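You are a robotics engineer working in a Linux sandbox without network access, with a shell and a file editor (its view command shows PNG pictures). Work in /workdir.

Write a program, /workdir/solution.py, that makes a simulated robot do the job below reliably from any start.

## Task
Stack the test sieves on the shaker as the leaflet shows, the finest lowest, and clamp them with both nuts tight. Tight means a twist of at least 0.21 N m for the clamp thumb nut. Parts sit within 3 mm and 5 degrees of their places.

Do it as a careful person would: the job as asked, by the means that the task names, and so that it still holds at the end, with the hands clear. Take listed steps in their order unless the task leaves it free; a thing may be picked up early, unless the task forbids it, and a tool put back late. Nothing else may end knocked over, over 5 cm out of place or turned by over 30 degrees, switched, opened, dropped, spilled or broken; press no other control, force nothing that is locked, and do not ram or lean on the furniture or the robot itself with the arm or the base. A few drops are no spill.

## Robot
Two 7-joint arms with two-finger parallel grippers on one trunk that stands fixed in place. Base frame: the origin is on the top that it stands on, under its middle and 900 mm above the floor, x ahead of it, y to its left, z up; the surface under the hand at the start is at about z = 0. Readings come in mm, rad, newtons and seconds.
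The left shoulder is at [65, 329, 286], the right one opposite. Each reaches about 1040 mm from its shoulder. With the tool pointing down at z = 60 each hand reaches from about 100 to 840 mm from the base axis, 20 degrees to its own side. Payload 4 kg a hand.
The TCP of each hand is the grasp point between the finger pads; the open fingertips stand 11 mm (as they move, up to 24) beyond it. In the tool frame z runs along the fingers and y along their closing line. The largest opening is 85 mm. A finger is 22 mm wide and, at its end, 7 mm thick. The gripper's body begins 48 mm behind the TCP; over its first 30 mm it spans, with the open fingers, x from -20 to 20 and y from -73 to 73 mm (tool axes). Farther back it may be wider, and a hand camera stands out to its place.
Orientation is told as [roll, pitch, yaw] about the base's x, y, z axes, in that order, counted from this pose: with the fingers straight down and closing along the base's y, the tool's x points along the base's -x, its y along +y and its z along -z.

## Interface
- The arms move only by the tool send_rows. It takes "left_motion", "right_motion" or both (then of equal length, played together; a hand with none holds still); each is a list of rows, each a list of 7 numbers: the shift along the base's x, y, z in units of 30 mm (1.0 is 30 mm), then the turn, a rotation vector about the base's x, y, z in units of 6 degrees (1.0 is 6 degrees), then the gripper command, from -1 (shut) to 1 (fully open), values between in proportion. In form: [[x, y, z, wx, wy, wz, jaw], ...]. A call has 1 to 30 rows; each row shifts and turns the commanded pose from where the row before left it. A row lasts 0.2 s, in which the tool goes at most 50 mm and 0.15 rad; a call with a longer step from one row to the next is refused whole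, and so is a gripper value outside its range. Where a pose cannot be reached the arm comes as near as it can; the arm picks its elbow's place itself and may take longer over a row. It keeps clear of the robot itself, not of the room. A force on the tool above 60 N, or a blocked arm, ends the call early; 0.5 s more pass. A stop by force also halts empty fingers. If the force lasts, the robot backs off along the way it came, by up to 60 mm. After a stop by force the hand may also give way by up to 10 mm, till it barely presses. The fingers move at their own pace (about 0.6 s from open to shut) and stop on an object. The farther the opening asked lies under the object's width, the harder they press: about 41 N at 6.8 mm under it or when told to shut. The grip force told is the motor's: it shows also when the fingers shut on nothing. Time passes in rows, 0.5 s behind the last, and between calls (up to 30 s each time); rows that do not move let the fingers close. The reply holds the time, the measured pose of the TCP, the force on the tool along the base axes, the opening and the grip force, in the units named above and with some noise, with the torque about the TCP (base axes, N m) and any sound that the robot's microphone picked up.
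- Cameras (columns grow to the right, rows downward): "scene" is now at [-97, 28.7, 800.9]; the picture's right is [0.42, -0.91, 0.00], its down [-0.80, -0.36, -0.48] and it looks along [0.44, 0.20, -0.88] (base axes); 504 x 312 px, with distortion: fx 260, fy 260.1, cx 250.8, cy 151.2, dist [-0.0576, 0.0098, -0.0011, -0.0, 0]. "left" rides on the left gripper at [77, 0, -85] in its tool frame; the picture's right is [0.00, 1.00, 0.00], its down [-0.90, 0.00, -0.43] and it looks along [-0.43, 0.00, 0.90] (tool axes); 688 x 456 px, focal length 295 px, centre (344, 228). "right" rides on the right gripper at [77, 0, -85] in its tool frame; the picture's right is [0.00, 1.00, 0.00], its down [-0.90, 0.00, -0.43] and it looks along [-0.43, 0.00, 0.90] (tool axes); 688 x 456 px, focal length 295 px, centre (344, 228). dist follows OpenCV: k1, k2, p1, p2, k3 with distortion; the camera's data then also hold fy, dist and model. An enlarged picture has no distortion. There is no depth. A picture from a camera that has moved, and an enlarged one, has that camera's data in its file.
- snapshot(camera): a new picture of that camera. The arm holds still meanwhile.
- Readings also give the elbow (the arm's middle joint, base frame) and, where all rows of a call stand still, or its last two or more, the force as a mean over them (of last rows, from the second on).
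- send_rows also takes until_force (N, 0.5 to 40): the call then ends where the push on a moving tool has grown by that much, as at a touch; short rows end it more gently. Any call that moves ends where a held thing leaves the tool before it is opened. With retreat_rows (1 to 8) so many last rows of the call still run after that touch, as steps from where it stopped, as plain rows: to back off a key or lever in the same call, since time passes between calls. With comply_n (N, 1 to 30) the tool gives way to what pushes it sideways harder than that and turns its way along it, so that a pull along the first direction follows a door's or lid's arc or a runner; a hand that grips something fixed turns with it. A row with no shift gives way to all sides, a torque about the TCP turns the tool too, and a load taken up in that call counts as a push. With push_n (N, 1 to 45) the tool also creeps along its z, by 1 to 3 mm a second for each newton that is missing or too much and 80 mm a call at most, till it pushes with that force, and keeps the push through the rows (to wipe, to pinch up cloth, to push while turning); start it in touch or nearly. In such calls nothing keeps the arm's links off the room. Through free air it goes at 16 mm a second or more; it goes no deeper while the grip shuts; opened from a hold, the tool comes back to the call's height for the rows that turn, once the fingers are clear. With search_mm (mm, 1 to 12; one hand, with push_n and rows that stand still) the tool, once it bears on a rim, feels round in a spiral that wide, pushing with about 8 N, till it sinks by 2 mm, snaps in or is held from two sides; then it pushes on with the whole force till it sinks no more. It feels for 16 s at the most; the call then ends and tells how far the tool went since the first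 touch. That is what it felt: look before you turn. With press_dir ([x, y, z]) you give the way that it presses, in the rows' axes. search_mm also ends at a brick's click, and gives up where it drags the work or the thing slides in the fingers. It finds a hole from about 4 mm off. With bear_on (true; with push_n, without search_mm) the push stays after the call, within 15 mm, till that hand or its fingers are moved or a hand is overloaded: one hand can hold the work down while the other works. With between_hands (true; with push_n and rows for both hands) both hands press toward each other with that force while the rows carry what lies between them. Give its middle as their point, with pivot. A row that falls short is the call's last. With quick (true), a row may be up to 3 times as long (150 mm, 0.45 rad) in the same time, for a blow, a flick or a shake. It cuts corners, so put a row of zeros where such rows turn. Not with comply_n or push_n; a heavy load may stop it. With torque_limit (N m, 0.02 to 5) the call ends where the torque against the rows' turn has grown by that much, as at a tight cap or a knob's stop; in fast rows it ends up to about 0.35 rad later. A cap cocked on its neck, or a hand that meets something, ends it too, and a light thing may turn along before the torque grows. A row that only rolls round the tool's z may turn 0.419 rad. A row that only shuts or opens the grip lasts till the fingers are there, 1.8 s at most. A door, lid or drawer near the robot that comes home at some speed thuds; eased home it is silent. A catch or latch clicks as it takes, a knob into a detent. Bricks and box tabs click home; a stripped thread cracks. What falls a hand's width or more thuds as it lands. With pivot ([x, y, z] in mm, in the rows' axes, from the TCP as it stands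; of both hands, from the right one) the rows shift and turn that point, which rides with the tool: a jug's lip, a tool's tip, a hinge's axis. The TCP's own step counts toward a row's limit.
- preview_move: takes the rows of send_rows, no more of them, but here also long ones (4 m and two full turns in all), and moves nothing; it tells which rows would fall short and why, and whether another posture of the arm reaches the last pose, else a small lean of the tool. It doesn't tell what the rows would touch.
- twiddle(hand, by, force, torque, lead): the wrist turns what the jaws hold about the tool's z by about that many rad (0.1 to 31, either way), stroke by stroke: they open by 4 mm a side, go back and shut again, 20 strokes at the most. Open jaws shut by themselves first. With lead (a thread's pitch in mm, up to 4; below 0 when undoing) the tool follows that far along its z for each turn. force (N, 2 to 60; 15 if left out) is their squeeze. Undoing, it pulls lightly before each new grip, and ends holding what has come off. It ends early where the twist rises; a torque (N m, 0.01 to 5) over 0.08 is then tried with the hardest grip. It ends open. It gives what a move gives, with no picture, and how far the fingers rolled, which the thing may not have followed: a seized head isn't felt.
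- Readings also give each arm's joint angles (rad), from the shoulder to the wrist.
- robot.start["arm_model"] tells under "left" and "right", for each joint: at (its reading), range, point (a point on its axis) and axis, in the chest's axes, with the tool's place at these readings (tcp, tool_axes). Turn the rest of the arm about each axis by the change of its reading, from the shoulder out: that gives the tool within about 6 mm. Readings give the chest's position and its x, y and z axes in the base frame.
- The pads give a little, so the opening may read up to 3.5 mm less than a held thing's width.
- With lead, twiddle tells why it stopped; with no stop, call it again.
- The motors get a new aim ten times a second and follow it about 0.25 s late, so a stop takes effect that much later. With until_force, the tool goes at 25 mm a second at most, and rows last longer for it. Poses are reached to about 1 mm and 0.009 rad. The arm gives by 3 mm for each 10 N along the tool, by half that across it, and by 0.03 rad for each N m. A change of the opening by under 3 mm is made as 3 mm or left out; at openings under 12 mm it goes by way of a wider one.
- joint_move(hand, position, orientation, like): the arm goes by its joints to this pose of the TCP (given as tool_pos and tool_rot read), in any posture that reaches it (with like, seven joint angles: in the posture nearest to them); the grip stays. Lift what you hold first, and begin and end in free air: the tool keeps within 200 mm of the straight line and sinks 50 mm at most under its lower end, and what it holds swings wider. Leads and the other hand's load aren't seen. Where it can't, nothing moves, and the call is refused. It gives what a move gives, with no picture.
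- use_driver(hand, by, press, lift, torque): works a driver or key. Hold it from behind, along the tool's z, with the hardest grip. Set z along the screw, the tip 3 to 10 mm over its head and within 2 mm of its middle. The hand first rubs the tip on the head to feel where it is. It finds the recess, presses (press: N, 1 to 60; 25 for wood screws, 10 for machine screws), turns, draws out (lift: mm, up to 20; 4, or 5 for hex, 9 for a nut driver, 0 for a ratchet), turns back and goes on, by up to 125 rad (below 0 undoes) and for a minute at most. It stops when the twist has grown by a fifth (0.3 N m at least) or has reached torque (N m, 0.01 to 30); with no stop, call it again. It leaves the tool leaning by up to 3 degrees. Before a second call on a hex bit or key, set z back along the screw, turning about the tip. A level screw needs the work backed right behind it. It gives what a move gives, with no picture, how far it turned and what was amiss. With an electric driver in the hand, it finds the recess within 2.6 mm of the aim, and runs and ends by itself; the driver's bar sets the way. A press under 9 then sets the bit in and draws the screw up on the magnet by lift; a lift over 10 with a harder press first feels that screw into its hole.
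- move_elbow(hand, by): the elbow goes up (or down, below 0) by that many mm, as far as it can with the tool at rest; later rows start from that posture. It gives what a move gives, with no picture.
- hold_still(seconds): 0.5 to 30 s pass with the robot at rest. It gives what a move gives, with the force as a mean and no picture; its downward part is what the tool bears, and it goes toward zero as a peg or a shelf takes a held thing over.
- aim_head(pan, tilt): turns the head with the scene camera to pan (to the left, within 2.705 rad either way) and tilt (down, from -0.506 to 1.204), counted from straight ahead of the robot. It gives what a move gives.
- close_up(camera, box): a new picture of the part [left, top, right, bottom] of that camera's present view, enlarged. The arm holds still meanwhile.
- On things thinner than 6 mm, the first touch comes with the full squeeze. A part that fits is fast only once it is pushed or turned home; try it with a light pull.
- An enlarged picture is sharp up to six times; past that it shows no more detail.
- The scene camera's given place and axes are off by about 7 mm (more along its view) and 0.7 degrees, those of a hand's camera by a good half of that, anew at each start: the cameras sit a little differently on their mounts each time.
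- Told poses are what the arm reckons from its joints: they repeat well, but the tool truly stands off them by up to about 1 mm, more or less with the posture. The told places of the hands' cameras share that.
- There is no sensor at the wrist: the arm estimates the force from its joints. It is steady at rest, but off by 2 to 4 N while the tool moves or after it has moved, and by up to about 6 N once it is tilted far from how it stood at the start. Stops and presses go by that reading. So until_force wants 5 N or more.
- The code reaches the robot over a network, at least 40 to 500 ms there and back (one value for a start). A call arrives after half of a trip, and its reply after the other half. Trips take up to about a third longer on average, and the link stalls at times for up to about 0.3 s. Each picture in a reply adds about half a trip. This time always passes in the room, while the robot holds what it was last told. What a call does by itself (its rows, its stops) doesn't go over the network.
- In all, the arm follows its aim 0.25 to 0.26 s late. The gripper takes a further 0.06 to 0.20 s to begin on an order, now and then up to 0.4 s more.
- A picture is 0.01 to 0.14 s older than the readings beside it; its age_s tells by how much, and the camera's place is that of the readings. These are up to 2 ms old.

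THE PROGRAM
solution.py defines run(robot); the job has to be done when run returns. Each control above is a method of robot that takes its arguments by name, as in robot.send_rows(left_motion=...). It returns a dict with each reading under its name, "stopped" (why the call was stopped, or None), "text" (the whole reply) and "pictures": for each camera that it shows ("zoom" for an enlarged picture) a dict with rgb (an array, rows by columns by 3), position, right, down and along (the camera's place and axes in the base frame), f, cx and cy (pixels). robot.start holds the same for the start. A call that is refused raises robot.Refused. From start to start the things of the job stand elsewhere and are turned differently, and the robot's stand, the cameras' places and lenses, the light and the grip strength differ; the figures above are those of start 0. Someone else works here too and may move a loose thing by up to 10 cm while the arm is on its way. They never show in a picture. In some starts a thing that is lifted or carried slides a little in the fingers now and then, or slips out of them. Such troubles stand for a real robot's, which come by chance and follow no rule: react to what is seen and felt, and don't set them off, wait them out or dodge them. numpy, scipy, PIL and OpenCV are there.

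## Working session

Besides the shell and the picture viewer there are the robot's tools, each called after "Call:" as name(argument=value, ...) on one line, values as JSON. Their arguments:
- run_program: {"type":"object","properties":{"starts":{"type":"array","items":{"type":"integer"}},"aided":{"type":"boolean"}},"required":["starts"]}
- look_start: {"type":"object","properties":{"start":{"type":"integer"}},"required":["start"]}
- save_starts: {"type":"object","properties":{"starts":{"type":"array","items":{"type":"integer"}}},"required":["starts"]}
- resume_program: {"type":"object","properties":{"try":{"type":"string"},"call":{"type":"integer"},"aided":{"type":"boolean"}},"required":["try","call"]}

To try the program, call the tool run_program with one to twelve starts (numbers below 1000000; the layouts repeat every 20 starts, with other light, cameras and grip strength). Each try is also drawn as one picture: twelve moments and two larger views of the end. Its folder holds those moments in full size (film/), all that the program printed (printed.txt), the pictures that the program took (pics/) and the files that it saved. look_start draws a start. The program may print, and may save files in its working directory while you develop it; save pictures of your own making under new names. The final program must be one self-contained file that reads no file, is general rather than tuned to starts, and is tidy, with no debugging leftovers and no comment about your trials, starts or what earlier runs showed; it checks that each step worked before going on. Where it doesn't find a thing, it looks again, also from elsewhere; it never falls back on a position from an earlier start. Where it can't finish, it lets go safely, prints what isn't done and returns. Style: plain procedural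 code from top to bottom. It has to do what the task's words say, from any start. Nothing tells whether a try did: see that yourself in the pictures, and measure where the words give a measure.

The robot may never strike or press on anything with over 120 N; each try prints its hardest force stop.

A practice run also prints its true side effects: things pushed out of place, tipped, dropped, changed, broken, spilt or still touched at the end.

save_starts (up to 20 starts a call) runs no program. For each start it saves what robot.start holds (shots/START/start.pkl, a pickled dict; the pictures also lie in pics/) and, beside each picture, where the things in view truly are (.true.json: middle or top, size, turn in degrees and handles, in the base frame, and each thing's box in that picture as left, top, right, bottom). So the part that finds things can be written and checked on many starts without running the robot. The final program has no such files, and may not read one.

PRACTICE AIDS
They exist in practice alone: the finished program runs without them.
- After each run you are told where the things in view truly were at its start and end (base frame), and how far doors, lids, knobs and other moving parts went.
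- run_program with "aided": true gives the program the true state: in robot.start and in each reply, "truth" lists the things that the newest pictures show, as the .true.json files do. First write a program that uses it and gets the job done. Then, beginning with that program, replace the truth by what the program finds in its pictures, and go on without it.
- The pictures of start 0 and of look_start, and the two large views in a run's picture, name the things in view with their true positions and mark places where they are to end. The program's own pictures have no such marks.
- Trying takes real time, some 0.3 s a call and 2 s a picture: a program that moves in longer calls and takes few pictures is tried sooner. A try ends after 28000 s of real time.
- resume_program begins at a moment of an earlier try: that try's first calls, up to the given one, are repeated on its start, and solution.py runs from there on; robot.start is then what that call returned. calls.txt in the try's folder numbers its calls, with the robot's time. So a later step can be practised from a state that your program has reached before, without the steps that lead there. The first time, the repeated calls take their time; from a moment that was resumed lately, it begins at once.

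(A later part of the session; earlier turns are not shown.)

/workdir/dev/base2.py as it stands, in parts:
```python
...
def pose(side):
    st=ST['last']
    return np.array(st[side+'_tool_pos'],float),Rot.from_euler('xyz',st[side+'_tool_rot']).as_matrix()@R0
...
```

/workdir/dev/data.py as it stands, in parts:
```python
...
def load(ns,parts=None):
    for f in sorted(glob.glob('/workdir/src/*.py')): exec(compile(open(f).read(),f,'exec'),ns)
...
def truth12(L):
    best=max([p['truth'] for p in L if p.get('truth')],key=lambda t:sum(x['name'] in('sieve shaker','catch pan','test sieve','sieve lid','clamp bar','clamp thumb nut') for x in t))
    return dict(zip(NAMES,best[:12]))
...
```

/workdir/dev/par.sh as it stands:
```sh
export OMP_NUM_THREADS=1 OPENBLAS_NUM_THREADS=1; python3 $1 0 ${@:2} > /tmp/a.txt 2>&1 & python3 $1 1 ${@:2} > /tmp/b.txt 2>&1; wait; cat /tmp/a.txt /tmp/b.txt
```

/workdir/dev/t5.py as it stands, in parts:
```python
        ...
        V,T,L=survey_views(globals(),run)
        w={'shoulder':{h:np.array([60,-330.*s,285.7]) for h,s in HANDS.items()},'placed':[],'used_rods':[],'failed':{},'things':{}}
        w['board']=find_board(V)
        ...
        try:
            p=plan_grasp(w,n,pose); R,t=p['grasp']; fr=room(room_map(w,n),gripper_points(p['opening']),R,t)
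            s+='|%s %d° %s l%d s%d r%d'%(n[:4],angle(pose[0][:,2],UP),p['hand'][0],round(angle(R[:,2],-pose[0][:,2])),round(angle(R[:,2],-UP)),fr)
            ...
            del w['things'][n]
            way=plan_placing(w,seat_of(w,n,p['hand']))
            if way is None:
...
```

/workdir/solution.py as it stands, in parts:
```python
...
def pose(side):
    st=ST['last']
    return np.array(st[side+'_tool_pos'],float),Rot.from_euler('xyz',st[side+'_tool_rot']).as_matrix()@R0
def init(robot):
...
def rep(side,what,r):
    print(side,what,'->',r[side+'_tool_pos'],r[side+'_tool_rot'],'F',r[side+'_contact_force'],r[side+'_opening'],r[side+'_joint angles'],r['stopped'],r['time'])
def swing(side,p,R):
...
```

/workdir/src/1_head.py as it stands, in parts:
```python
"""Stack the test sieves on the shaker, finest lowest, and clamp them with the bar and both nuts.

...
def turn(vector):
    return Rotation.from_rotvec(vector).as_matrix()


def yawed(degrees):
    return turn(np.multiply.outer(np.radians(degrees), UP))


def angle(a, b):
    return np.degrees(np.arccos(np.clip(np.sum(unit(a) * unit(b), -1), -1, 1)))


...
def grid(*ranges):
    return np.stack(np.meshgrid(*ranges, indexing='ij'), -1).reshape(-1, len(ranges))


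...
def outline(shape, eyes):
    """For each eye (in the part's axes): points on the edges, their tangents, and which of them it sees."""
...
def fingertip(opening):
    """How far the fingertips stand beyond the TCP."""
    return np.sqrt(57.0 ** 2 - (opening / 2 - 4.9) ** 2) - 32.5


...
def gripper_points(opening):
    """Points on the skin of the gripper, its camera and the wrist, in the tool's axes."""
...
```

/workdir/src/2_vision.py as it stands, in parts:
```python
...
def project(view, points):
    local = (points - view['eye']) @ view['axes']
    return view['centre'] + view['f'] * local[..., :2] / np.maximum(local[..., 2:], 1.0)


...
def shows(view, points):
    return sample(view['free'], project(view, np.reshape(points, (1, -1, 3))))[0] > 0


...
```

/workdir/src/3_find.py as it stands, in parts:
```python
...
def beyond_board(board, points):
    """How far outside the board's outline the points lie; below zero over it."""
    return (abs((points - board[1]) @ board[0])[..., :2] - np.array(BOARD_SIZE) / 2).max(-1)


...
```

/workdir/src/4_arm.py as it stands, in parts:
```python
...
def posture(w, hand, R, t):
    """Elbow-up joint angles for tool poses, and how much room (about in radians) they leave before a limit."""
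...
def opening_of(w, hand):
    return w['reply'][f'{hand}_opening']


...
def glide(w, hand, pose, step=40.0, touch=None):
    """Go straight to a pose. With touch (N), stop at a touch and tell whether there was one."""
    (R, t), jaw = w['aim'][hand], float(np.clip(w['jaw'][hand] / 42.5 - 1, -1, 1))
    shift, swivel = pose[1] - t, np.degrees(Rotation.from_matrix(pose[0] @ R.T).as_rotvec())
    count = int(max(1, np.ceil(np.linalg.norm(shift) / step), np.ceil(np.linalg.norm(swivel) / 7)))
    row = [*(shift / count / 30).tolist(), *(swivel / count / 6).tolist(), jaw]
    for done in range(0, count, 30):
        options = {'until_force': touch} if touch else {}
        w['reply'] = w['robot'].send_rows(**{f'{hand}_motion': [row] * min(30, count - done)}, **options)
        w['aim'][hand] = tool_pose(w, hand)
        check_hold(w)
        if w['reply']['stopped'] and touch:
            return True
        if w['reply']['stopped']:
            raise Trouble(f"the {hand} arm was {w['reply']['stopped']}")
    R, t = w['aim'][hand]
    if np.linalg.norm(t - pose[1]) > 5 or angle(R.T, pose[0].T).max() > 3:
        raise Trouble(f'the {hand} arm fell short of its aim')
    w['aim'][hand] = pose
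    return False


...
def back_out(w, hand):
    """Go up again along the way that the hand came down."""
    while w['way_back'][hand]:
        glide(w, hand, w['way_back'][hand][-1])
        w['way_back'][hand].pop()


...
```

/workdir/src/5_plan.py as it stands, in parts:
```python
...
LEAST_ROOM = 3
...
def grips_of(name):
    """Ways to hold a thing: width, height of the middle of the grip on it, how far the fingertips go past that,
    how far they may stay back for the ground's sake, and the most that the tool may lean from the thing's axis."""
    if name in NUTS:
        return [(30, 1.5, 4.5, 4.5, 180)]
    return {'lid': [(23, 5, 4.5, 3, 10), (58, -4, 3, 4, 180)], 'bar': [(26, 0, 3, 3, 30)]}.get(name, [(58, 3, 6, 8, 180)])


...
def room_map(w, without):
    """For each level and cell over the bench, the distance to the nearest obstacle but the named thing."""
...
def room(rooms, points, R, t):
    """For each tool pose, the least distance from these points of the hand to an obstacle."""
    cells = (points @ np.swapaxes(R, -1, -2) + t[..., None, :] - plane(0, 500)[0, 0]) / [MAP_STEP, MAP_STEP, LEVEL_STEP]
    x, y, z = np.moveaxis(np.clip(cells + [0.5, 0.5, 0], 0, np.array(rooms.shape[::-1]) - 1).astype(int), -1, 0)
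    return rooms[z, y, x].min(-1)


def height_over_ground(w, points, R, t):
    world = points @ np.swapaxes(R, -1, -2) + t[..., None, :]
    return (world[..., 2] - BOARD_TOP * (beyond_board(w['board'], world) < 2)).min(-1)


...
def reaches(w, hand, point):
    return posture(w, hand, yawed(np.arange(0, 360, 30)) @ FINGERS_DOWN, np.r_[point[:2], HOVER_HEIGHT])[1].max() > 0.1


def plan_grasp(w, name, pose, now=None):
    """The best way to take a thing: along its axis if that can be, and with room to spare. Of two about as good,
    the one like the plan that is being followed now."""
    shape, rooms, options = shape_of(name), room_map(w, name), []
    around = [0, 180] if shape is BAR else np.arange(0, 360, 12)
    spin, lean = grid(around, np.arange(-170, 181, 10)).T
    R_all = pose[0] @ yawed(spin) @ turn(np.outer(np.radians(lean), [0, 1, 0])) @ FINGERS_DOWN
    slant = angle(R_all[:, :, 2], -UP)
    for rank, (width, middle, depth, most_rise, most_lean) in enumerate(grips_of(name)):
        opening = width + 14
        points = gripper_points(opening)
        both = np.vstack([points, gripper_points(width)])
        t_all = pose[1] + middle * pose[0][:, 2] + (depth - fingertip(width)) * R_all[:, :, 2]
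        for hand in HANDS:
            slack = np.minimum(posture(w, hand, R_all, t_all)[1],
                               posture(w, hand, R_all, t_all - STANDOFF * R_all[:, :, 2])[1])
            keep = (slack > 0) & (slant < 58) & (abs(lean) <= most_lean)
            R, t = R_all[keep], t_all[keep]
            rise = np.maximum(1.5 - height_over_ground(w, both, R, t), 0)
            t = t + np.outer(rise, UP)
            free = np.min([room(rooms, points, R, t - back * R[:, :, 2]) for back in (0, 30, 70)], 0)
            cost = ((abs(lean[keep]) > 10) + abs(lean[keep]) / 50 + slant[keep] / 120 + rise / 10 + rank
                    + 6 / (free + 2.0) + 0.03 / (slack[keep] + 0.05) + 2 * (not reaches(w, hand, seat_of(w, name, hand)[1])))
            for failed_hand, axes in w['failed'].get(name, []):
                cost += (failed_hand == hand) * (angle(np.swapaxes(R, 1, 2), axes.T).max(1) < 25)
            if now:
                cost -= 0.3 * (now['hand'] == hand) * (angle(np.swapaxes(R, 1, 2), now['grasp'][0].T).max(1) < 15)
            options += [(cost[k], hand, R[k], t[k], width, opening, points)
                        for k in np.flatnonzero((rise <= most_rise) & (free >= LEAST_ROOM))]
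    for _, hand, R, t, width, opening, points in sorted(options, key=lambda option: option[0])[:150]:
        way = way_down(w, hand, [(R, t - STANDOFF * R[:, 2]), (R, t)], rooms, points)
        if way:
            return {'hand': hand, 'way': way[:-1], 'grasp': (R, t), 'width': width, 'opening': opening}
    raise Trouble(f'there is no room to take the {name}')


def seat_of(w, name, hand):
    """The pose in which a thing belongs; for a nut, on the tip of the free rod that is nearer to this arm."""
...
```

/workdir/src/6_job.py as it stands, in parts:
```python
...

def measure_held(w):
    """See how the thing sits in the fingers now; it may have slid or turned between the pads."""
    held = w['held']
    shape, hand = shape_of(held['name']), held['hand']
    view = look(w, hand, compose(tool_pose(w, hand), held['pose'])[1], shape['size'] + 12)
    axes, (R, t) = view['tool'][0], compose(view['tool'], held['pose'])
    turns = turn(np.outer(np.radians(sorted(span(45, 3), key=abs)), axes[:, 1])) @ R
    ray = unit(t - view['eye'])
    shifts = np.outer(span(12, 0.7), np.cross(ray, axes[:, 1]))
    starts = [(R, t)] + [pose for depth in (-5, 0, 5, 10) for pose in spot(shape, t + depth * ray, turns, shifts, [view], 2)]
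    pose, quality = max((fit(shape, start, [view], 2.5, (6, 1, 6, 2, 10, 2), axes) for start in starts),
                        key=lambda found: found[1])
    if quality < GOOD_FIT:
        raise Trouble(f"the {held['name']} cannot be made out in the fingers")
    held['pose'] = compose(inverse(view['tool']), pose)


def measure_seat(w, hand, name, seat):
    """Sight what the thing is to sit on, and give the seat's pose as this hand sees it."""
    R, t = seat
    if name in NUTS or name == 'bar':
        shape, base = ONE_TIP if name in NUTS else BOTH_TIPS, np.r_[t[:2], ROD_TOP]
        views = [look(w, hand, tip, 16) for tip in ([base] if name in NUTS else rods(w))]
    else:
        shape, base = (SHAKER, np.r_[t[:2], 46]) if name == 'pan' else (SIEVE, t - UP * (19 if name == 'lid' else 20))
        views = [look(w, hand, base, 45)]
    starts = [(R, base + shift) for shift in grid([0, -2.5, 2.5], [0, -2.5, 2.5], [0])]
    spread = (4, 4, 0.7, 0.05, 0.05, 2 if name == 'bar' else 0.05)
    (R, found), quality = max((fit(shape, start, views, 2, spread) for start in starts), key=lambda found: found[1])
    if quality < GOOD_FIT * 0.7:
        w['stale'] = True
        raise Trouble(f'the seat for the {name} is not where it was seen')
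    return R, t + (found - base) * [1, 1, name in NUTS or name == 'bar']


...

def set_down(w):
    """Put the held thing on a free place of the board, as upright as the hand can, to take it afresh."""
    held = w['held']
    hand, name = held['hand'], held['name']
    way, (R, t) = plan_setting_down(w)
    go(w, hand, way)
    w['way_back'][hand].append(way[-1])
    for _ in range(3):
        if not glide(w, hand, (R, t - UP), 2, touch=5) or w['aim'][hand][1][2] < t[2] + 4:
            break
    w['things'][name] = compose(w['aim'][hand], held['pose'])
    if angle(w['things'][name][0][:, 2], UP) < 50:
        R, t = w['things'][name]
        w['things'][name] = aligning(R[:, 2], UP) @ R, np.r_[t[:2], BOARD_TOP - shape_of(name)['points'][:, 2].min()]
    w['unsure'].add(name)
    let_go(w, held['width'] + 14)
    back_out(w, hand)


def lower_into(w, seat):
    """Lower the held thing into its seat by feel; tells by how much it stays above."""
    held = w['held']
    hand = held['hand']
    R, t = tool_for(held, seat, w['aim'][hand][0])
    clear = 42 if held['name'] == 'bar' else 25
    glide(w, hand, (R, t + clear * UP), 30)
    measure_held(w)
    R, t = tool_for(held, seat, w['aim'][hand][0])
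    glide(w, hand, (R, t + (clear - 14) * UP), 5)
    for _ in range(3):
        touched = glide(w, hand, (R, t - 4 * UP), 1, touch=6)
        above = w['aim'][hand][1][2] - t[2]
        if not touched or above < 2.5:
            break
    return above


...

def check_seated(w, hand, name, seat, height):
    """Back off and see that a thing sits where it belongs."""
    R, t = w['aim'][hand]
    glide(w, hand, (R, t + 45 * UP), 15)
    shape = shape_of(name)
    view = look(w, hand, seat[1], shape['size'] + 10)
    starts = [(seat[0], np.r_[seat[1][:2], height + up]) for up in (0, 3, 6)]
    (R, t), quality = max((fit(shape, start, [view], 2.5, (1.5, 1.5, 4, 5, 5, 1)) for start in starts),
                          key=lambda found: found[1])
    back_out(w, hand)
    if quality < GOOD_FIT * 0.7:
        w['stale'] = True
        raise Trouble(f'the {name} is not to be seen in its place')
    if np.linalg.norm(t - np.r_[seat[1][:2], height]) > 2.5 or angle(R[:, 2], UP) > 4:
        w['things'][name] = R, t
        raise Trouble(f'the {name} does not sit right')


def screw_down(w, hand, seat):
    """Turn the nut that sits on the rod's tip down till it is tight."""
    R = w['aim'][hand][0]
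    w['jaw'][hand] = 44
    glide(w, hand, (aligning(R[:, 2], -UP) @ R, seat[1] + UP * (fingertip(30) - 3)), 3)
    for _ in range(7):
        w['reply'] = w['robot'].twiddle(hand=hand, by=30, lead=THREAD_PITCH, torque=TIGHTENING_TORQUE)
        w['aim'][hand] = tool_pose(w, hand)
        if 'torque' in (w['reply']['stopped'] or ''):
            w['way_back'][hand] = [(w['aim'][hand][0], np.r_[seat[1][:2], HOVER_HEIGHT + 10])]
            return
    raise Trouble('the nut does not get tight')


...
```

View /tmp/m.png

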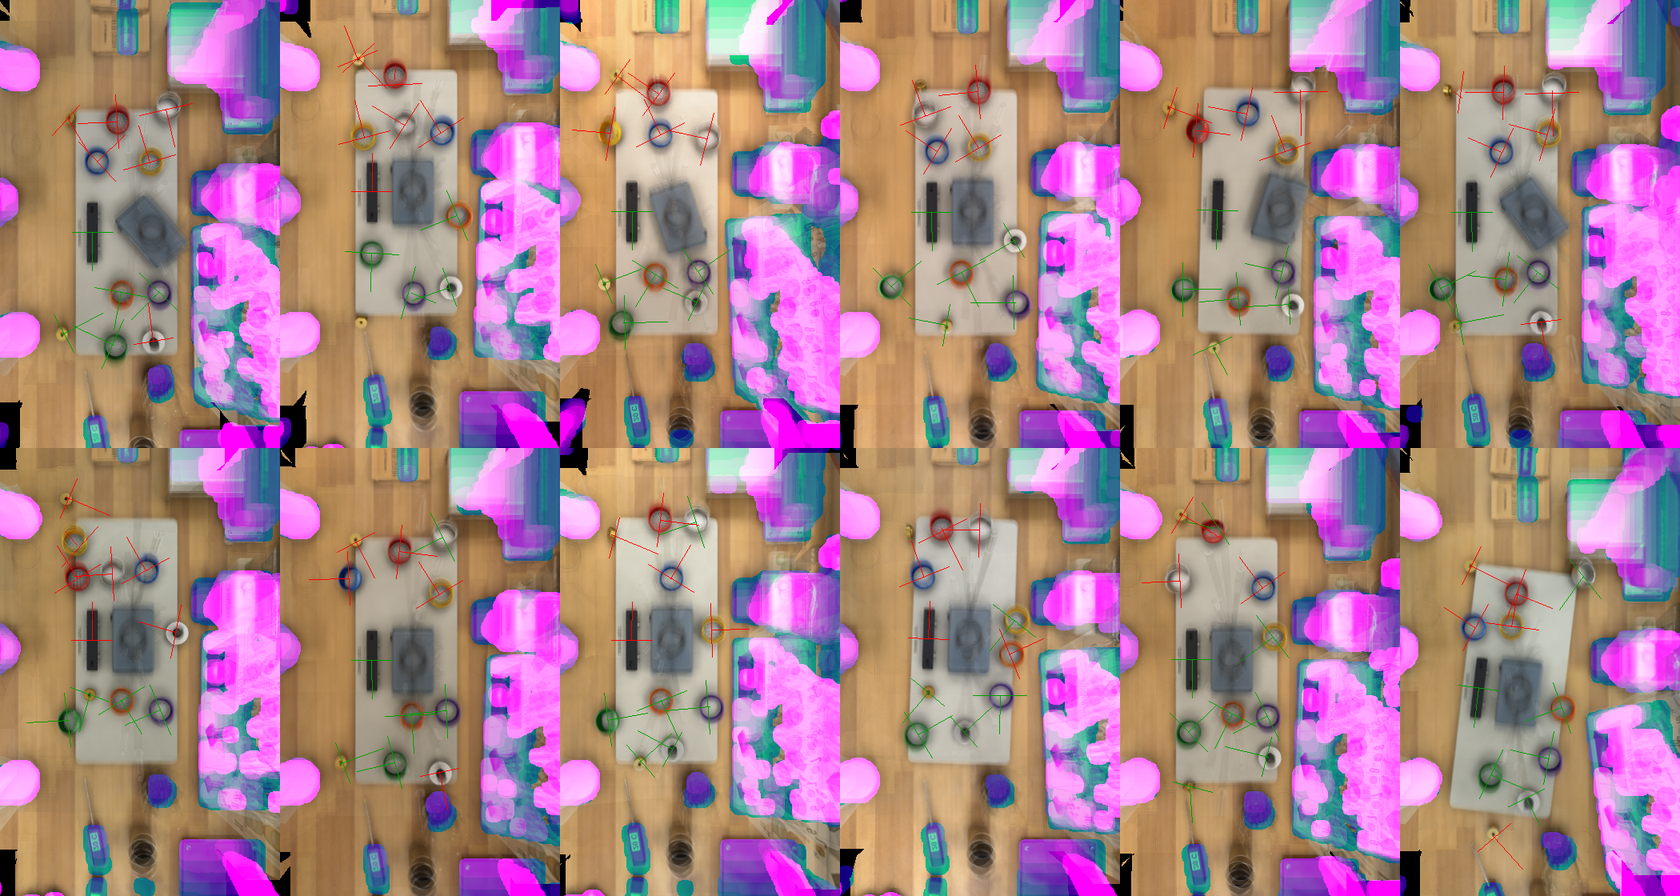

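```bash
cd /workdir && cat > dev/t6.py <<'E'
import sys; sys.path.insert(0,'dev')
from data import *
load(globals())
for s in (27,31):
    w=pickle.load(open(f'runs/010_start{s}/w.pkl','rb'))
    name='second nut'; pose=w['things'][name]; w['things']={name:pose}; w['placed']=[*STACK,'bar','first nut']
    print(s,pose[1],pose[0][:,2],[w['T'][n]['centre'] for n in NUTS],beyond_board(w['board'],pose[1]))
    rooms=room_map(w,name)
    spin, lean = grid(np.arange(0, 360, 12), np.arange(-170, 181, 10)).T
    R_all = pose[0] @ yawed(spin) @ turn(np.outer(np.radians(lean), [0, 1, 0])) @ FINGERS_DOWN
    slant = angle(R_all[:, :, 2], -UP)
    width, middle, depth, most_rise, most_lean=grips_of(name)[0]
    points = gripper_points(44); both = np.vstack([points, gripper_points(width)])
    t_all = pose[1] + middle * pose[0][:, 2] + (depth - fingertip(width)) * R_all[:, :, 2]
    for hand in HANDS:
        slack = np.minimum(posture(w, hand, R_all, t_all)[1],posture(w, hand, R_all, t_all - STANDOFF * R_all[:, :, 2])[1])
        keep = (slack > 0) & (slant < 58)
        R, t = R_all[keep], t_all[keep]
        rise = np.maximum(1.5 - height_over_ground(w, both, R, t), 0)
        free = np.min([room(rooms, points, R, t - back * R[:, :, 2]) for back in (0, 30, 70)], 0)
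        k=np.argsort(rise)[:8]
        print(hand,keep.sum(),np.c_[rise,free,lean[keep],slant[keep]][k].T)
E
python3 dev/t6.py
```

```text
27 [ 218.08 -291.21    9.19] [-0.01 -0.56  0.83] [[286.0, 312.0, 20.0], [219.0, -291.0, 10.0]] 11.2093654828725
right 86 [[  5.53   5.53   6.     6.     6.91   6.91   7.17   7.24]
 [ 60.    60.    60.    60.    60.    60.    47.     0.  ]
 [-70.    70.    40.   -40.    50.   -50.   -70.   -80.  ]
 [ 37.45  37.45  23.45  23.45  23.44  23.44  35.94  47.24]]
left 49 [[  4.83   4.83   5.28   5.28   5.41   5.53   5.53   5.96]
 [ 42.    42.    55.    55.    22.    60.    60.    43.  ]
 [ 30.   -30.    40.   -40.    30.   -70.    70.    60.  ]
 [  8.57   8.57  16.75  16.75   6.6   37.45  37.45  25.95]]
31 [ 197.6  -296.22    9.15] [ 0.94  0.05 -0.33] [[242.0, 109.0, 20.0], [193.0, -295.0, 15.0]] 7.656742524803121
right 60 [[ 14.66  16.18  16.54  17.31  17.64  17.67  19.36  19.36]
 [ 57.    60.    60.    59.    32.    60.    60.    60.  ]
 [ 60.    80.    80.    70.    60.    70.    70.   -70.  ]
 [ 49.87  29.97  30.16  39.84  49.76  39.99  43.44  43.44]]
left 39 [[  11.27   11.27   11.64   11.64   13.11   13.11   13.48   13.48]
 [   0.     26.      0.     26.      4.     46.      4.     45.  ]
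 [-110.    110.   -110.    110.   -100.    100.   -100.    100.  ]
 [   5.2     5.2     6.15    6.15   10.86   10.86   11.37   11.37]]
```

```bash
cd /workdir && df -h . | tail -1 && python3 - <<'E'
s=open('src/5_plan.py').read()
s=s.replace("""    spin, lean = grid(around, np.arange(-170, 181, 10)).T
""","""    spin, lean, aside = grid(around, np.arange(-170, 181, 10), [0, -6, 6]).T
""")
s=s.replace("""        t_all = pose[1] + middle * pose[0][:, 2] + (depth - fingertip(width)) * R_all[:, :, 2]
""","""        t_all = (pose[1] + middle * pose[0][:, 2] + (depth - fingertip(width)) * R_all[:, :, 2]
                 + aside[:, None] * R_all[:, :, 0])
""")
s=s.replace("""            cost = ((abs(lean[keep]) > 10) + abs(lean[keep]) / 50 + slant[keep] / 120 + rise / 10 + rank
                    + 6 / (free + 2.0) + 0.03 / (slack[keep] + 0.05) + 2 * (not reaches(w, hand, seat_of(w, name, hand)[1])))
""","""            cost = (np.interp(abs(lean[keep]), [0, 10, 20, 180], [0, 0.5, 1.4, 4.6]) + slant[keep] / 120 + rank
                    + abs(aside[keep]) / 15 + rise / 6 + 4 * (rise > most_rise)
                    + 6 / (free + 2.0) + 0.03 / (slack[keep] + 0.05) + 0.2 * (pose[1][1] * HANDS[hand] > 60)
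                    + 2 * (not reaches(w, hand, seat_of(w, name, hand)[1])))
""")
s=s.replace("np.flatnonzero((rise <= most_rise) & (free >= LEAST_ROOM))","np.flatnonzero(free >= LEAST_ROOM)")
open('src/5_plan.py','w').write(s)
E
bash dev/par.sh dev/t5.py | sed 's/|[^|]* [0-9]° [lr] l0 s[0-9] r[0-9][0-9]\b//g'
cat > dev/hook.py <<'E'


# ================= dev hook (practice only)
import pickle as _pk, time as _tm, traceback as _tb
np.set_printoptions(precision=1, suppress=True, linewidth=200)
_D = {'truth': None, 'fits': [], 'tiles': [], 'rec': [], 'views': []}
_log = open('log.txt', 'w')
_KIND = {'pan': 'catch pan', 'lid': 'sieve lid', 'bar': 'clamp bar', 'first nut': 'clamp thumb nut', 'second nut': 'clamp thumb nut', 'shaker': 'sieve shaker'}
def _say(*a):
    print('%6.0f' % _D['w']['reply']['time'] if 'w' in _D else '', *a, file=_log, flush=True)
_print = print
def print(*a, **k):
    _print(*a, **k)
    if 'file' not in k: _say('>>>', *a)
class _Robot:
    def __init__(s, r): s.r = r; s.start = r.start; s.Refused = r.Refused
    def __getattr__(s, n):
        def call(**k):
            out = getattr(s.r, n)(**k); _D['calls'] = _D.get('calls', 0) + 1
            if out.get('truth'): _D['truth'] = out['truth']
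            if n == 'twiddle': _say('   twiddle', out.get('stopped'), out['text'][:0], out[k['hand'] + '_tool_pos'], out['text'].split('\n')[0][:200])
            elif out.get('stopped') and 'until_force' not in k: _say('   stopped', out['stopped'])
            if 'sound' in out and out['sound']: _say('   sound', out['sound'])
            return out
        return call
def _true(name, t):
    c = [x for x in _D['truth'] or [] if x['name'] == _KIND.get(name, 'test sieve')]
    if not c: return ''
    x = min(c, key=lambda x: np.linalg.norm(t - x['centre']))
    return 'err %s true tilt %s' % (t - x['centre'], x.get('tilt', 0))
def _tile(shape, pose, v, label, size=200):
    R, t = pose
    c = np.array(v['rgb'].shape[1::-1]) / 2; s = v['rgb'].shape[0] / 2 * 1.1; k = 2 * s / size
    im = cv2.warpAffine(cv2.GaussianBlur(v['rgb'], (0, 0), 0.9), np.array([[k, 0, c[0] - s], [0, k, c[1] - s]]), (size, size), flags=cv2.WARP_INVERSE_MAP | cv2.INTER_LINEAR).clip(0, 255).astype(np.uint8)
    P, _, seen = outline(shape, (v['eye'] - t)[None] @ R); W = (P[0] @ R.T + t)[seen[0]]
    for u, ok in zip((project(v, W) - c + s) / k, shows(v, W)):
        if ok and 0 <= u[0] < size - 1 and 0 <= u[1] < size - 1: im[int(round(u[1])), int(round(u[0]))] = (0, 255, 0); im[int(round(u[1])), int(round(u[0])) - 1] = (0, 255, 0)
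    cv2.putText(im, label, (2, 12), 0, 0.4, (0, 0, 0), 3); cv2.putText(im, label, (2, 12), 0, 0.4, (255, 255, 0), 1)
    _D['tiles'].append(im)
def _pack(v):
    d = {k: x for k, x in v.items() if k not in ('rgb', 'log', 'free')}
    d['png'] = cv2.imencode('.webp', v['rgb'].astype(np.uint8), [cv2.IMWRITE_WEBP_QUALITY, 97])[1]; d['truth'] = _D['truth']
    return d
_fit, _look, _run = fit, look, run
def fit(shape, pose, views, *a):
    r = _fit(shape, pose, views, *a); _D['fits'].append((r[1], r[0], shape, views)); return r
def look(w, *a):
    v = _look(w, *a); _D['views'].append(_pack(v)); return v
def _state(w):
    return _pk.loads(_pk.dumps({k: x for k, x in w.items() if k not in ('robot', 'reply', 'lens', 'clutter')}))
def _wrap(fn, named, draw=True):
    f = globals()[fn]
    def g(w, *a):
        _D['w'] = w; name = named(w, *a); before = _state(w); n0 = len(_D['views']); _D['fits'] = []; res = None; c0 = _D.get('calls', 0)
        try:
            res = f(w, *a); return res
        finally:
            msg = ''
            if draw and _D['fits']:
                q, pose, shape, views = max(_D['fits'], key=lambda x: x[0])
                if fn == 'inspect' and res: pose = res
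                msg = 'q %.2f at %s tilt %.1f %s' % (q, pose[1], angle(pose[0][:, 2], UP), _true(name, pose[1]) if fn != 'measure_seat' else '')
                for v in views: _tile(shape, pose, v, '%d %s %s %.2f' % (len(_D['rec']), fn[-5:], name[:4], q))
                if w['held'] and fn in ('measure_held', 'pick'): msg += ' held %s lean %.1f open %.1f' % (w['held']['pose'][1], angle(w['held']['pose'][0][:, 2], -UP), opening_of(w, w['held']['hand']))
                _D['rec'].append({'fn': fn, 'name': name, 'args': a, 'w': before, 'views': _D['views'][n0:], 'pose': pose, 'q': q})
                msg = '#%d ' % (len(_D['rec']) - 1) + msg
            if fn == 'survey':
                _D['surveys'] = _D.get('surveys', []) + [{'views': _D['views'][n0:], 'w': _state(w), 'clutter': w.get('clutter')}]
                msg = ' | '.join('%s %s %.0f' % (n[:4], p[1].round(), angle(p[0][:, 2], UP)) for n, p in w['things'].items())
            if fn == 'plan_grasp' and res: msg = '%s slant %.0f lean %.0f' % (res['hand'], angle(res['grasp'][0][:, 2], -UP), angle(res['grasp'][0][:, 2], -a[1][0][:, 2]))
            if fn == 'lower_into': msg = 'above %s F %s' % (res if res is None else round(res, 1), np.array(w['reply'][before['held']['hand'] + '_contact_force']))
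            if fn == 'plan_placing': msg = 'ok' if res else 'none'
            _say('c%d' % _D.get('calls', 0), fn, name, msg); _D['fits'] = []
    globals()[fn] = g
_held = lambda w, *a: w['held']['name']
for _n, _m, _d in (('inspect', lambda w, h, n, *a: n, 1), ('pick', lambda w, n: n, 1), ('measure_held', _held, 1), ('measure_seat', lambda w, h, n, *a: n, 1),
                   ('check_seated', lambda w, h, n, *a: n, 1), ('survey', lambda w, *a: '', 0), ('plan_grasp', lambda w, n, *a: n, 0), ('lower_into', _held, 0),
                   ('plan_placing', _held, 0), ('set_down', _held, 0), ('screw_down', lambda w, *a: '', 0)):
    _wrap(_n, _m, _d)
if SKIP_NUTS:
    def screw_down(w, hand, seat):
        w['used_rods'].append(seat[1]); w['placed'].append([n for n in NUTS if n not in w['placed']][0]); back_out(w, hand); raise _Skip()
    class _Skip(Exception): pass
    _install = install
    def install(w, name):
        try: return _install(w, name)
        except _Skip: return True
def run(robot):
    try:
        _run(_Robot(robot))
    except Exception:
        _say(_tb.format_exc()); raise
    finally:
        T = _D['tiles']
        for i in range(0, len(T), 40):
            t = T[i:i + 40]; t = t + [np.zeros_like(t[0])] * (-len(t) % 8)
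            cv2.imwrite('sheet%d.jpg' % (i // 40), np.vstack([np.hstack(t[j:j + 8]) for j in range(0, len(t), 8)])[..., ::-1], [cv2.IMWRITE_JPEG_QUALITY, 93])
        _pk.dump({'rec': _D['rec'], 'surveys': _D.get('surveys')}, open('rec.pkl', 'wb'))
E
cat > dev/mk.sh <<'E'
# usage: mk.sh final | full | skip
cd /workdir; cat src/*.py > solution.py
[ $1 = full ] && { echo "SKIP_NUTS = False"; cat dev/hook.py; } >> solution.py
[ $1 = skip ] && { echo "SKIP_NUTS = True"; cat dev/hook.py; } >> solution.py
python3 -c "import ast;ast.parse(open('solution.py').read())"; wc -l solution.py
E
cp solution.py dev/survey_solution.py; bash dev/mk.sh skip
```

```text
/dev/vda        252G  2.0G   80G   3% /
20|600  2° l l10 s10 r50|firs 2° r l10 s12 r18|seco 25° l l20 s6 r49 DOWN0 12s
23|200  15° r l0 s16 r55|1000 1° r l0 s1 r9|1200 30° r l0 s30 r58|firs 5° l l0 s5 r6 12s
25|800  28° l l30 s4 r60 DOWN0|seco 7° l l10 s17 r6 11s
27|200  0° r l10 s10 r18 DOWN0|lid 2° l l0 s2 r8|seco 34° l l30 s4 r38 DOWN0 13s
32|pan 0° r l10 s11 r10 DOWN0|1200 26° l l20 s7 r60|lid 0° r l10 s11 r20|firs 2° r l10 s11 r60 12s
38|pan 1° r l0 s1 r9|firs 5° r l10 s16 r13|seco 94° r l50 s44 r12 DOWN4 10s
21|600  26° r l20 s7 r32 DOWN0|800  26° r l0 s26 r23|lid 21° l l20 s5 r4 DOWN0|seco 4° l l10 s14 r28 15s
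24|400  23° l l10 s14 r34 DOWN0|seco 1° r l0 s1 r9 14s
26|200  0° r l10 s10 r16 DOWN0|600  16° r l20 s4 r50 DOWN0|firs 43° l l60 s24 r14 DOWN4 15s
31|1200 23° r l0 s24 r22|seco 109° r l70 s40 r60 DOWN24 11s
35|800  1° r l0 s2 r8|1200 26° r l10 s33 r30|lid 1° l l0 s1 r9|firs 3° l l10 s13 r11|seco 45° l l0 s45 r13 9s
39|pan 24° r l20 s17 r14 DOWN0|firs 3° l l10 s8 r54 12s
1352 solution.py
```

Call:
run_program(starts=[20,23,38], aided=true)

```text
start 20: the program ran to its end; ended at 469 s after 243 calls; force stops 0; side effects: none; picture: runs/011_start20/film.png
truly, at the start (base frame, mm): sieve shaker middle [394.0, 78.0, 123.0], turned -131.0 degrees; catch pan middle [435.0, -227.0, 25.0], turned 67.0 degrees; test sieve middle [415.0, 230.0, 25.0], turned -90.0 degrees; test sieve middle [262.0, -96.0, 25.0], turned 136.0 degrees; test sieve middle [307.0, 364.0, 25.0], turned -157.0 degrees; test sieve middle [394.0, -94.0, 25.0], turned 12.0 degrees; test sieve middle [323.0, 230.0, 25.0], turned -10.0 degrees; test sieve middle [313.0, -196.0, 25.0], turned -81.0 degrees; sieve lid middle [402.0, 353.0, 24.0], turned -119.0 degrees; clamp bar middle [250.0, 80.0, 25.0], turned -90.0 degrees; clamp thumb nut middle [171.0, 338.0, 8.0], turned 24.0 degrees; clamp thumb nut middle [193.0, -209.0, 10.0], turned 27.0 degrees; print key middle [593.0, -60.0, 79.0], slid to -0.0 (shut 0.0, open 3.0); label printer cover middle [661.0, -20.0, 91.0], turned to -0.0 degrees (shut 0.0, open 95.0); sieve stack leaflet middle [606.0, 281.0, 133.0], turned -90.0 degrees; label printer middle [610.0, -20.0, 51.0], turned -90.0 degrees
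truly, at the end (base frame, mm): sieve shaker middle [394.0, 78.0, 123.0], turned -131.0 degrees; catch pan middle [394.0, 78.0, 59.0], turned -18.0 degrees; test sieve middle [395.0, 77.0, 79.0], turned 42.0 degrees; test sieve middle [395.0, 77.0, 99.0], turned -91.0 degrees; test sieve middle [395.0, 77.0, 119.0], turned 109.0 degrees; test sieve middle [395.0, 77.0, 139.0], turned 142.0 degrees; test sieve middle [323.0, 230.0, 25.0], turned -10.0 degrees; test sieve middle [313.0, -196.0, 25.0], turned -81.0 degrees; sieve lid middle [402.0, 353.0, 24.0], turned -119.0 degrees; clamp bar middle [250.0, 80.0, 25.0], turned -90.0 degrees; clamp thumb nut middle [171.0, 338.0, 8.0], turned 24.0 degrees; clamp thumb nut middle [193.0, -209.0, 10.0], turned 27.0 degrees
truly, parts that move: print key slides from 0 (shut) to 3 (open) mm: -0 at the start, -0 to -0 on the way, -0 at the end; label printer cover turns from 0 (shut) to 95 (open) degrees: -0 at the start, -0 to -0 on the way, -0 at the end; sealer jaw turns from -24 (shut) to 0 (open) degrees: -24 at the start, -24 to -24 on the way, -24 at the end; sealer timer dial turns from 0 (shut) to 100 (open) degrees: 0 at the start, 0 to 0 on the way, 0 at the end
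Trouble: the right arm was stopped (right hand): the arm was blocked (hand on something outside); the commanded pose is now the measured one
Trouble: the right arm was stopped (right hand): the arm was blocked (hand on something outside); the commanded pose is now the measured one
Trouble: the right arm was stopped (right hand): the arm was blocked (hand on something outside); the commanded pose is now the measured one
Trouble: the right arm was stopped (right hand): the arm was blocked (hand on something outside); the commanded pose is now the measured one
Trouble: the right arm was stopped (right hand): the arm was blocked (hand on something outside); the commanded pose is now the measured one
Trouble: the right arm was stopped (right hand): the arm was blocked (hand on something outside); the commanded pose is now the measured one
Trouble: the right arm was stopped (right hand): the arm was blocked (hand on something outside); the commanded pose is now the measured one
Trouble: the right arm was stopped (right hand): the arm was blocked (hand on something outside); the commanded pose is now the measured one
Not done: 1000 um sieve, 1200 um sieve, lid, bar, first nut, second nut

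start 23: the program ran to its end; ended at 151 s after 50 calls; force stops 0; side effects: none; picture: runs/011_start23/film.png
truly, at the start (base frame, mm): sieve shaker middle [350.0, -20.0, 123.0], turned -90.0 degrees; catch pan middle [330.0, -187.0, 25.0], turned -176.0 degrees; test sieve middle [353.0, 233.0, 25.0], turned -68.0 degrees; test sieve middle [423.0, -168.0, 25.0], turned -35.0 degrees; test sieve middle [249.0, 133.0, 25.0], turned -173.0 degrees; test sieve middle [230.0, -157.0, 25.0], turned -44.0 degrees; test sieve middle [463.0, 39.0, 25.0], turned -22.0 degrees; test sieve middle [307.0, -310.0, 25.0], turned 108.0 degrees; sieve lid middle [446.0, 218.0, 24.0], turned 59.0 degrees; clamp bar middle [250.0, -20.0, 25.0], turned -90.0 degrees; clamp thumb nut middle [221.0, 304.0, 10.0], turned -115.0 degrees; clamp thumb nut middle [213.0, -357.0, 8.0], turned -177.0 degrees; print key middle [593.0, -160.0, 79.0], slid to -0.0 (shut 0.0, open 3.0); sieve board middle [335.0, -20.0, 10.0], turned -90.0 degrees; sieve stack leaflet middle [618.0, 174.0, 133.0], turned -88.0 degrees; sealer jaw middle [640.0, -451.0, 160.0], turned to -24.0 degrees (shut -24.0, open 0.0)
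truly, at the end (base frame, mm): sieve shaker middle [350.0, -20.0, 123.0], turned -90.0 degrees; catch pan middle [330.0, -187.0, 25.0], turned -176.0 degrees; test sieve middle [353.0, 233.0, 25.0], turned -68.0 degrees; test sieve middle [423.0, -168.0, 25.0], turned -35.0 degrees; test sieve middle [249.0, 133.0, 25.0], turned -173.0 degrees; test sieve middle [230.0, -157.0, 25.0], turned -44.0 degrees; test sieve middle [463.0, 39.0, 25.0], turned -22.0 degrees; test sieve middle [307.0, -310.0, 25.0], turned 108.0 degrees; sieve lid middle [446.0, 218.0, 24.0], turned 59.0 degrees; clamp bar middle [250.0, -20.0, 25.0], turned -90.0 degrees; clamp thumb nut middle [221.0, 304.0, 10.0], turned -115.0 degrees; clamp thumb nut middle [213.0, -357.0, 8.0], turned -177.0 degrees
truly, parts that move: print key slides from 0 (shut) to 3 (open) mm: -0 at the start, -0 to -0 on the way, -0 at the end; sealer jaw turns from -24 (shut) to 0 (open) degrees: -24 at the start, -24 to -24 on the way, -24 at the end; label printer cover turns from 0 (shut) to 95 (open) degrees: -0 at the start, -0 to -0 on the way, -0 at the end; grinder crank turns from 0 (shut) to 360 (open) degrees: -0 at the start, -0 to -0 on the way, -0 at the end
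Trouble: there is no room to take the pan
Trouble: there is no room to take the pan
Trouble: there is no room to take the pan
Trouble: there is no room to take the pan
Trouble: there is no room to take the pan
Trouble: there is no room to take the pan
Trouble: there is no room to take the pan
Trouble: there is no room to take the pan
Not done: pan, 200 um sieve, 400 um sieve, 600 um sieve, 800 um sieve, 1000 um sieve, 1200 um sieve, lid, bar, first nut, second nut

start 38: the program ran to its end; ended at 1969 s after 1057 calls; force stops 0; side effects: none; picture: runs/011_start38/film.png
truly, at the start (base frame, mm): sieve shaker middle [354.0, 33.0, 123.0], turned -127.0 degrees; catch pan middle [400.0, -275.0, 25.0], turned 43.0 degrees; test sieve middle [365.0, 180.0, 25.0], turned -90.0 degrees; test sieve middle [273.0, -120.0, 25.0], turned -70.0 degrees; test sieve middle [122.0, 222.0, 13.0], turned -109.0 degrees; test sieve middle [388.0, -164.0, 25.0], turned -179.0 degrees; test sieve middle [285.0, 198.0, 25.0], turned 172.0 degrees; test sieve middle [278.0, -270.0, 25.0], turned -140.0 degrees; sieve lid middle [373.0, 305.0, 24.0], turned -17.0 degrees; clamp bar middle [200.0, 30.0, 25.0], turned -90.0 degrees; clamp thumb nut middle [158.0, 311.0, 20.0], turned -40.0 degrees; clamp thumb nut middle [138.0, -275.0, 15.0], turned 97.0 degrees; print key middle [543.0, -110.0, 79.0], slid to -0.0 (shut 0.0, open 3.0); label printer cover middle [611.0, -70.0, 91.0], turned to -0.0 degrees (shut 0.0, open 95.0); label printer middle [560.0, -70.0, 51.0], turned -90.0 degrees; sieve stack leaflet middle [582.0, 234.0, 133.0], turned -90.0 degrees
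truly, at the end (base frame, mm): 
truly, parts that move: print key slides from 0 (shut) to 3 (open) mm: -0 at the start, -0 to -0 on the way, -0 at the end; label printer cover turns from 0 (shut) to 95 (open) degrees: -0 at the start, -0 to -0 on the way, -0 at the end; sealer jaw turns from -24 (shut) to 0 (open) degrees: -24 at the start, -24 to -24 on the way, -24 at the end; grinder crank turns from 0 (shut) to 360 (open) degrees: -0 at the start, -0 to -0 on the way, -0 at the end; sealer timer dial turns from 0 (shut) to 100 (open) degrees: 0 at the start, 0 to 0 on the way, 0 at the end
Trouble: the 200 um sieve does not sit right
Trouble: the 200 um sieve does not sit right
Trouble: the 200 um sieve does not sit right
Trouble: the 200 um sieve does not sit right
Trouble: the 400 um sieve does not sit right
Trouble: the 1200 um sieve has been moved
Trouble: the left arm cannot go there: it found no way there; nothing moved
While backing off: the left arm cannot go there: it found no way there; nothing moved
While backing off: the left arm cannot go there: it found no way there; nothing moved
Trouble: the 1200 um sieve does not sit right
Trouble: the 1200 um sieve does not sit right
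Trouble: the 1200 um sieve does not sit right
Trouble: the lid is not where it was seen
Trouble: the bar does not sit right
Trouble: the bar does not sit right
Trouble: the bar does not sit right
Trouble: the bar does not sit right
Trouble: the bar does not sit right
The sieves are stacked and both nuts are tight.
```

```bash
cd /workdir && ls runs/011_start20; cut -c1-210 runs/011_start20/log.txt | head -70; head -5 runs/011_start23/log.txt | cut -c1-500
```

```text
calls.txt
film
film.png
log.txt
pics
printed.txt
rec.pkl
sheet0.jpg
solution.py
    94 c48 survey  200  [417. 231.  25.] 177 | 400  [262. -95.  23.] 1 | 600  [308. 364.  25.] 2 | 800  [395. -94.  26.] 1 | 1000 [324. 230.  30.] 180 | 1200 [ 313. -196.   24.] 1 | bar [251.  81.  22.] 1 | lid
    94 c48 plan_grasp pan right slant 1 lean 0
   148 c55 inspect pan #0 q 0.50 at [ 435.4 -225.9   25. ] tilt 0.0 err [ 0.4  1.1 -0. ] true tilt 0
   148 c55 plan_grasp pan right slant 0 lean 0
   159 c63 pick pan #1 q 0.45 at [ 435.3 -226.3   24.5] tilt 0.8 err [   0.3   -0.3 -289.5] true tilt 0 held [ 0.3 -0.  16.6] lean 0.8 open 57.4
   159 c64 measure_held pan #2 q 0.52 at [ 435.1 -225.   313.6] tilt 0.5 err [ 0.1  1.  -0.4] true tilt 0 held [ 0.3 -0.2 16.5] lean 0.6 open 57.4
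   159 c64 plan_placing pan ok
   168 c68 measure_seat pan #3 q 0.38 at [394.8  79.6  45.1] tilt 0.0 
   168 c69 measure_held pan #4 q 0.45 at [317.8  92.7 276. ] tilt 1.0 err [ 0.8  0.7 -2. ] true tilt 1 held [-0.1 -0.3 17.7] lean 0.4 open 57.4
   172 c72 measure_held pan #5 q 0.46 at [394.2  79.4  84. ] tilt 0.2 err [ 0.2  0.4 -1. ] true tilt 0 held [-0.  -0.3 17.7] lean 0.4 open 57.4
   179 c76 lower_into pan above 3.7 F [-0.9 -1.9  1.7]
   183 c79 measure_seat pan #6 q 0.39 at [393.9  78.8  45.4] tilt 0.0 
   183 c80 measure_held pan #7 q 0.46 at [317.2  93.4 275.5] tilt 1.5 err [ 0.2  0.4 -1.5] true tilt 1 held [-0.1 -0.3 17.9] lean 0.6 open 57.4
   188 c83 measure_held pan #8 q 0.46 at [394.2  79.1  84.9] tilt 0.2 err [ 0.2  0.1 -1.1] true tilt 1 held [ 0.  -0.3 17.6] lean 0.4 open 57.4
   193 c85 lower_into pan above -4.0 F [-1.2 -0.9  6. ]
   199 c91 check_seated pan #9 q 0.48 at [393.8  78.3  57.6] tilt 0.6 err [-0.2  0.3 -1.4] true tilt 0
   199 c91 plan_grasp 200 um sieve left slant 8 lean 170
   220 c98 inspect 200 um sieve #10 q 0.53 at [415.  229.1  30.2] tilt 0.0 err [-0.  -0.9  5.2] true tilt 0
   220 c98 plan_grasp 200 um sieve left slant 0 lean 0
   231 c106 pick 200 um sieve #11 q 0.62 at [416.7 231.   23.4] tilt 0.6 err [93.7  1.  -1.6] true tilt 0 held [-2.4  0.  23.4] lean 0.7 open 58.1
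   231 c107 measure_held 200 um sieve #12 q 0.57 at [417.1 230.1 306.7] tilt 0.6 err [ 2.1  0.1 -1.3] true tilt 0 held [-2.2 -0.6 23.4] lean 0.6 open 58.1
   231 c107 plan_placing 200 um sieve ok
   242 c111 measure_seat 200 um sieve #13 q 0.59 at [394.4  78.8  58.2] tilt 0.0 
   242 c112 measure_held 200 um sieve #14 q 0.51 at [313.7  83.6 270.7] tilt 0.6 err [-0.3  1.6 -2.3] true tilt 0 held [-2.7 -0.8 24. ] lean 1.3 open 58.1
   246 c115 measure_held 200 um sieve #15 q 0.51 at [395.   78.1 104.5] tilt 0.2 err [ 0.   1.1 -1.5] true tilt 1 held [-2.5 -0.7 23.8] lean 1.0 open 58.1
   252 c117 lower_into 200 um sieve above -1.7 F [ 0.7 -0.5  2.1]
   257 c123 check_seated 200 um sieve #16 q 0.60 at [395.5  78.4  78. ] tilt 0.5 err [ 1.5  1.4 -1. ] true tilt 0
   257 c123 plan_grasp 400 um sieve left slant 1 lean 0
   264 c128 inspect 400 um sieve #17 q 0.49 at [264.8 -96.6  29.1] tilt 0.0 err [ 2.8 -0.6  4.1] true tilt 0
   264 c128 plan_grasp 400 um sieve left slant 0 lean 0
   274 c136 pick 400 um sieve #18 q 0.62 at [263.  -94.6  23.7] tilt 0.5 err [-50.  101.4  -1.3] true tilt 0 held [-2.3 -0.  22.1] lean 0.5 open 58.1
   274 c137 measure_held 400 um sieve #19 q 0.63 at [263.9 -94.2 307.8] tilt 0.6 err [ 0.9  1.8 -2.2] true tilt 0 held [-2.6 -0.7 23. ] lean 0.7 open 58.1
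   274 c137 plan_placing 400 um sieve ok
   283 c141 measure_seat 400 um sieve #20 q 0.41 at [395.2  77.9  78. ] tilt 0.0 
   283 c142 measure_held 400 um sieve #21 q 0.61 at [395.7  -2.7 271.3] tilt 0.5 err [ 0.7  0.3 -1.7] true tilt 1 held [-2.5 -0.6 22.8] lean 0.6 open 58.1
   287 c145 measure_held 400 um sieve #22 q 0.58 at [395.1  78.6 124. ] tilt 0.3 err [ 0.1 -0.4 -2. ] true tilt 0 held [-2.5 -0.6 22.8] lean 0.7 open 58.1
   292 c147 lower_into 400 um sieve above -4.0 F [0.3 0.6 6.2]
   299 c153 check_seated 400 um sieve #23 q 0.63 at [395.4  77.7  97. ] tilt 0.3 err [ 0.4 -0.3 -2. ] true tilt 0
   299 c153 plan_grasp 600 um sieve left slant 10 lean 10
   311 c158 inspect 600 um sieve #24 q 0.57 at [308.  365.1  25. ] tilt 0.0 err [1.  1.1 0. ] true tilt 0
   311 c158 plan_grasp 600 um sieve left slant 10 lean 10
   322 c166 pick 600 um sieve #25 q 0.55 at [307.1 365.2  24.1] tilt 0.8 err [-15.9 135.2  -0.9] true tilt 0 held [-0.6  0.  17.5] lean 9.6 open 58.1
   322 c167 measure_held 600 um sieve #26 q 0.55 at [325.1 366.5 312.5] tilt 1.4 err [ 0.1  0.5 -1.5] true tilt 1 held [-0.8 -0.7 17.7] lean 9.0 open 58.1
   322 c167 plan_placing 600 um sieve ok
   327 c171 measure_seat 600 um sieve #27 q 0.47 at [396.3  77.6  98.9] tilt 0.0 
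   327 c172 measure_held 600 um sieve #28 q 0.55 at [401.3 130.6 287.7] tilt 0.2 err [ 1.3  1.6 -1.3] true tilt 1 held [-0.9 -0.7 17.9] lean 8.9 open 58.1
   330 c175 measure_held 600 um sieve #29 q 0.56 at [395.8  77.  145.1] tilt 0.2 err [1.8 0.  0.1] true tilt 1 held [-0.2 -0.7 16.6] lean 9.2 open 58.1
   336 c177 lower_into 600 um sieve above -0.4 F [ 0.7 -0.5  2.6]
   342 c183 check_seated 600 um sieve #30 q 0.57 at [396.4  77.2 117.6] tilt 0.1 err [ 1.4  0.2 -1.4] true tilt 0
   342 c183 plan_grasp 800 um sieve right slant 1 lean 0
   368 c190 inspect 800 um sieve #31 q 0.60 at [394.1 -94.5  25. ] tilt 0.0 err [ 0.1 -0.5  0. ] true tilt 0
   368 c190 plan_grasp 800 um sieve right slant 0 lean 0
   380 c198 pick 800 um sieve #32 q 0.58 at [394.6 -93.9  23.5] tilt 0.8 err [ 81.6 102.1  -1.5] true tilt 0 held [-0.8  0.  17.5] lean 0.6 open 56.6
   380 c199 measure_held 800 um sieve #33 q 0.62 at [394.7 -93.5 312. ] tilt 1.1 err [ 0.7  0.5 -2. ] true tilt 1 held [-1.  -0.2 18. ] lean 1.1 open 56.6
   380 c199 plan_placing 800 um sieve ok
   389 c203 measure_seat 800 um sieve #34 q 0.41 at [395.1  77.2 118.2] tilt 0.0 
   389 c204 measure_held 800 um sieve #35 q 0.64 at [317.3  55.7 275. ] tilt 0.3 err [-0.7  0.7 -2. ] true tilt 1 held [-1.  -0.3 18. ] lean 1.1 open 56.6
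   394 c207 measure_held 800 um sieve #36 q 0.59 at [395.9  77.  165.6] tilt 0.5 err [-0.1  1.  -1.4] true tilt 1 held [-0.5 -0.3 17.2] lean 0.9 open 56.6
   399 c209 lower_into 800 um sieve above -4.0 F [-1.6 -0.3  4.1]
   406 c215 check_seated 800 um sieve #37 q 0.64 at [395.6  77.4 137.6] tilt 0.3 err [ 0.6  0.4 -1.4] true tilt 0
   406 c215 plan_grasp 1000 um sieve left slant 40 lean 140
   428 c222 inspect 1000 um sieve #38 q 0.53 at [324.3 229.1  25. ] tilt 0.0 err [ 1.3 -0.9  0. ] true tilt 0
   428 c222 plan_grasp 1000 um sieve right slant 0 lean 0
   438    stopped stopped (right hand): the arm was blocked (hand on something outside); the commanded pose is now the measured one
   441 c227 pick 1000 um sieve 
   441 >>> Trouble: the right arm was stopped (right hand): the arm was blocked (hand on something outside); the commanded pose is now the measured one
   441 c227 plan_grasp 1000 um sieve right slant 0 lean 0
   441    stopped stopped (right hand): the arm was blocked (hand on something outside); the commanded pose is now the measured one
   444 c229 pick 1000 um sieve 
   444 >>> Trouble: the right arm was stopped (right hand): the arm was blocked (hand on something outside); the commanded pose is now the measured one
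   106 c48 survey  200  [354. 233.  24.] 178 | 400  [ 423. -168.   24.] 1 | 600  [249. 133.  25.] 2 | 800  [ 231. -156.   25.] 1 | 1000 [463.  39.  25.] 1 | 1200 [ 307. -310.   23.] 1 | bar [250. -20.  20.] 1 | lid [ 330. -189.   32.] 8 | pan [ 616. -138.   50.] 50 | firs [ 213. -357.    5.] 5 | seco [ 213. -357.    5.] 5
   106 c48 plan_grasp pan 
   106 c48 pick pan 
   106 >>> Trouble: there is no room to take the pan
   106 c48 plan_grasp pan 
```

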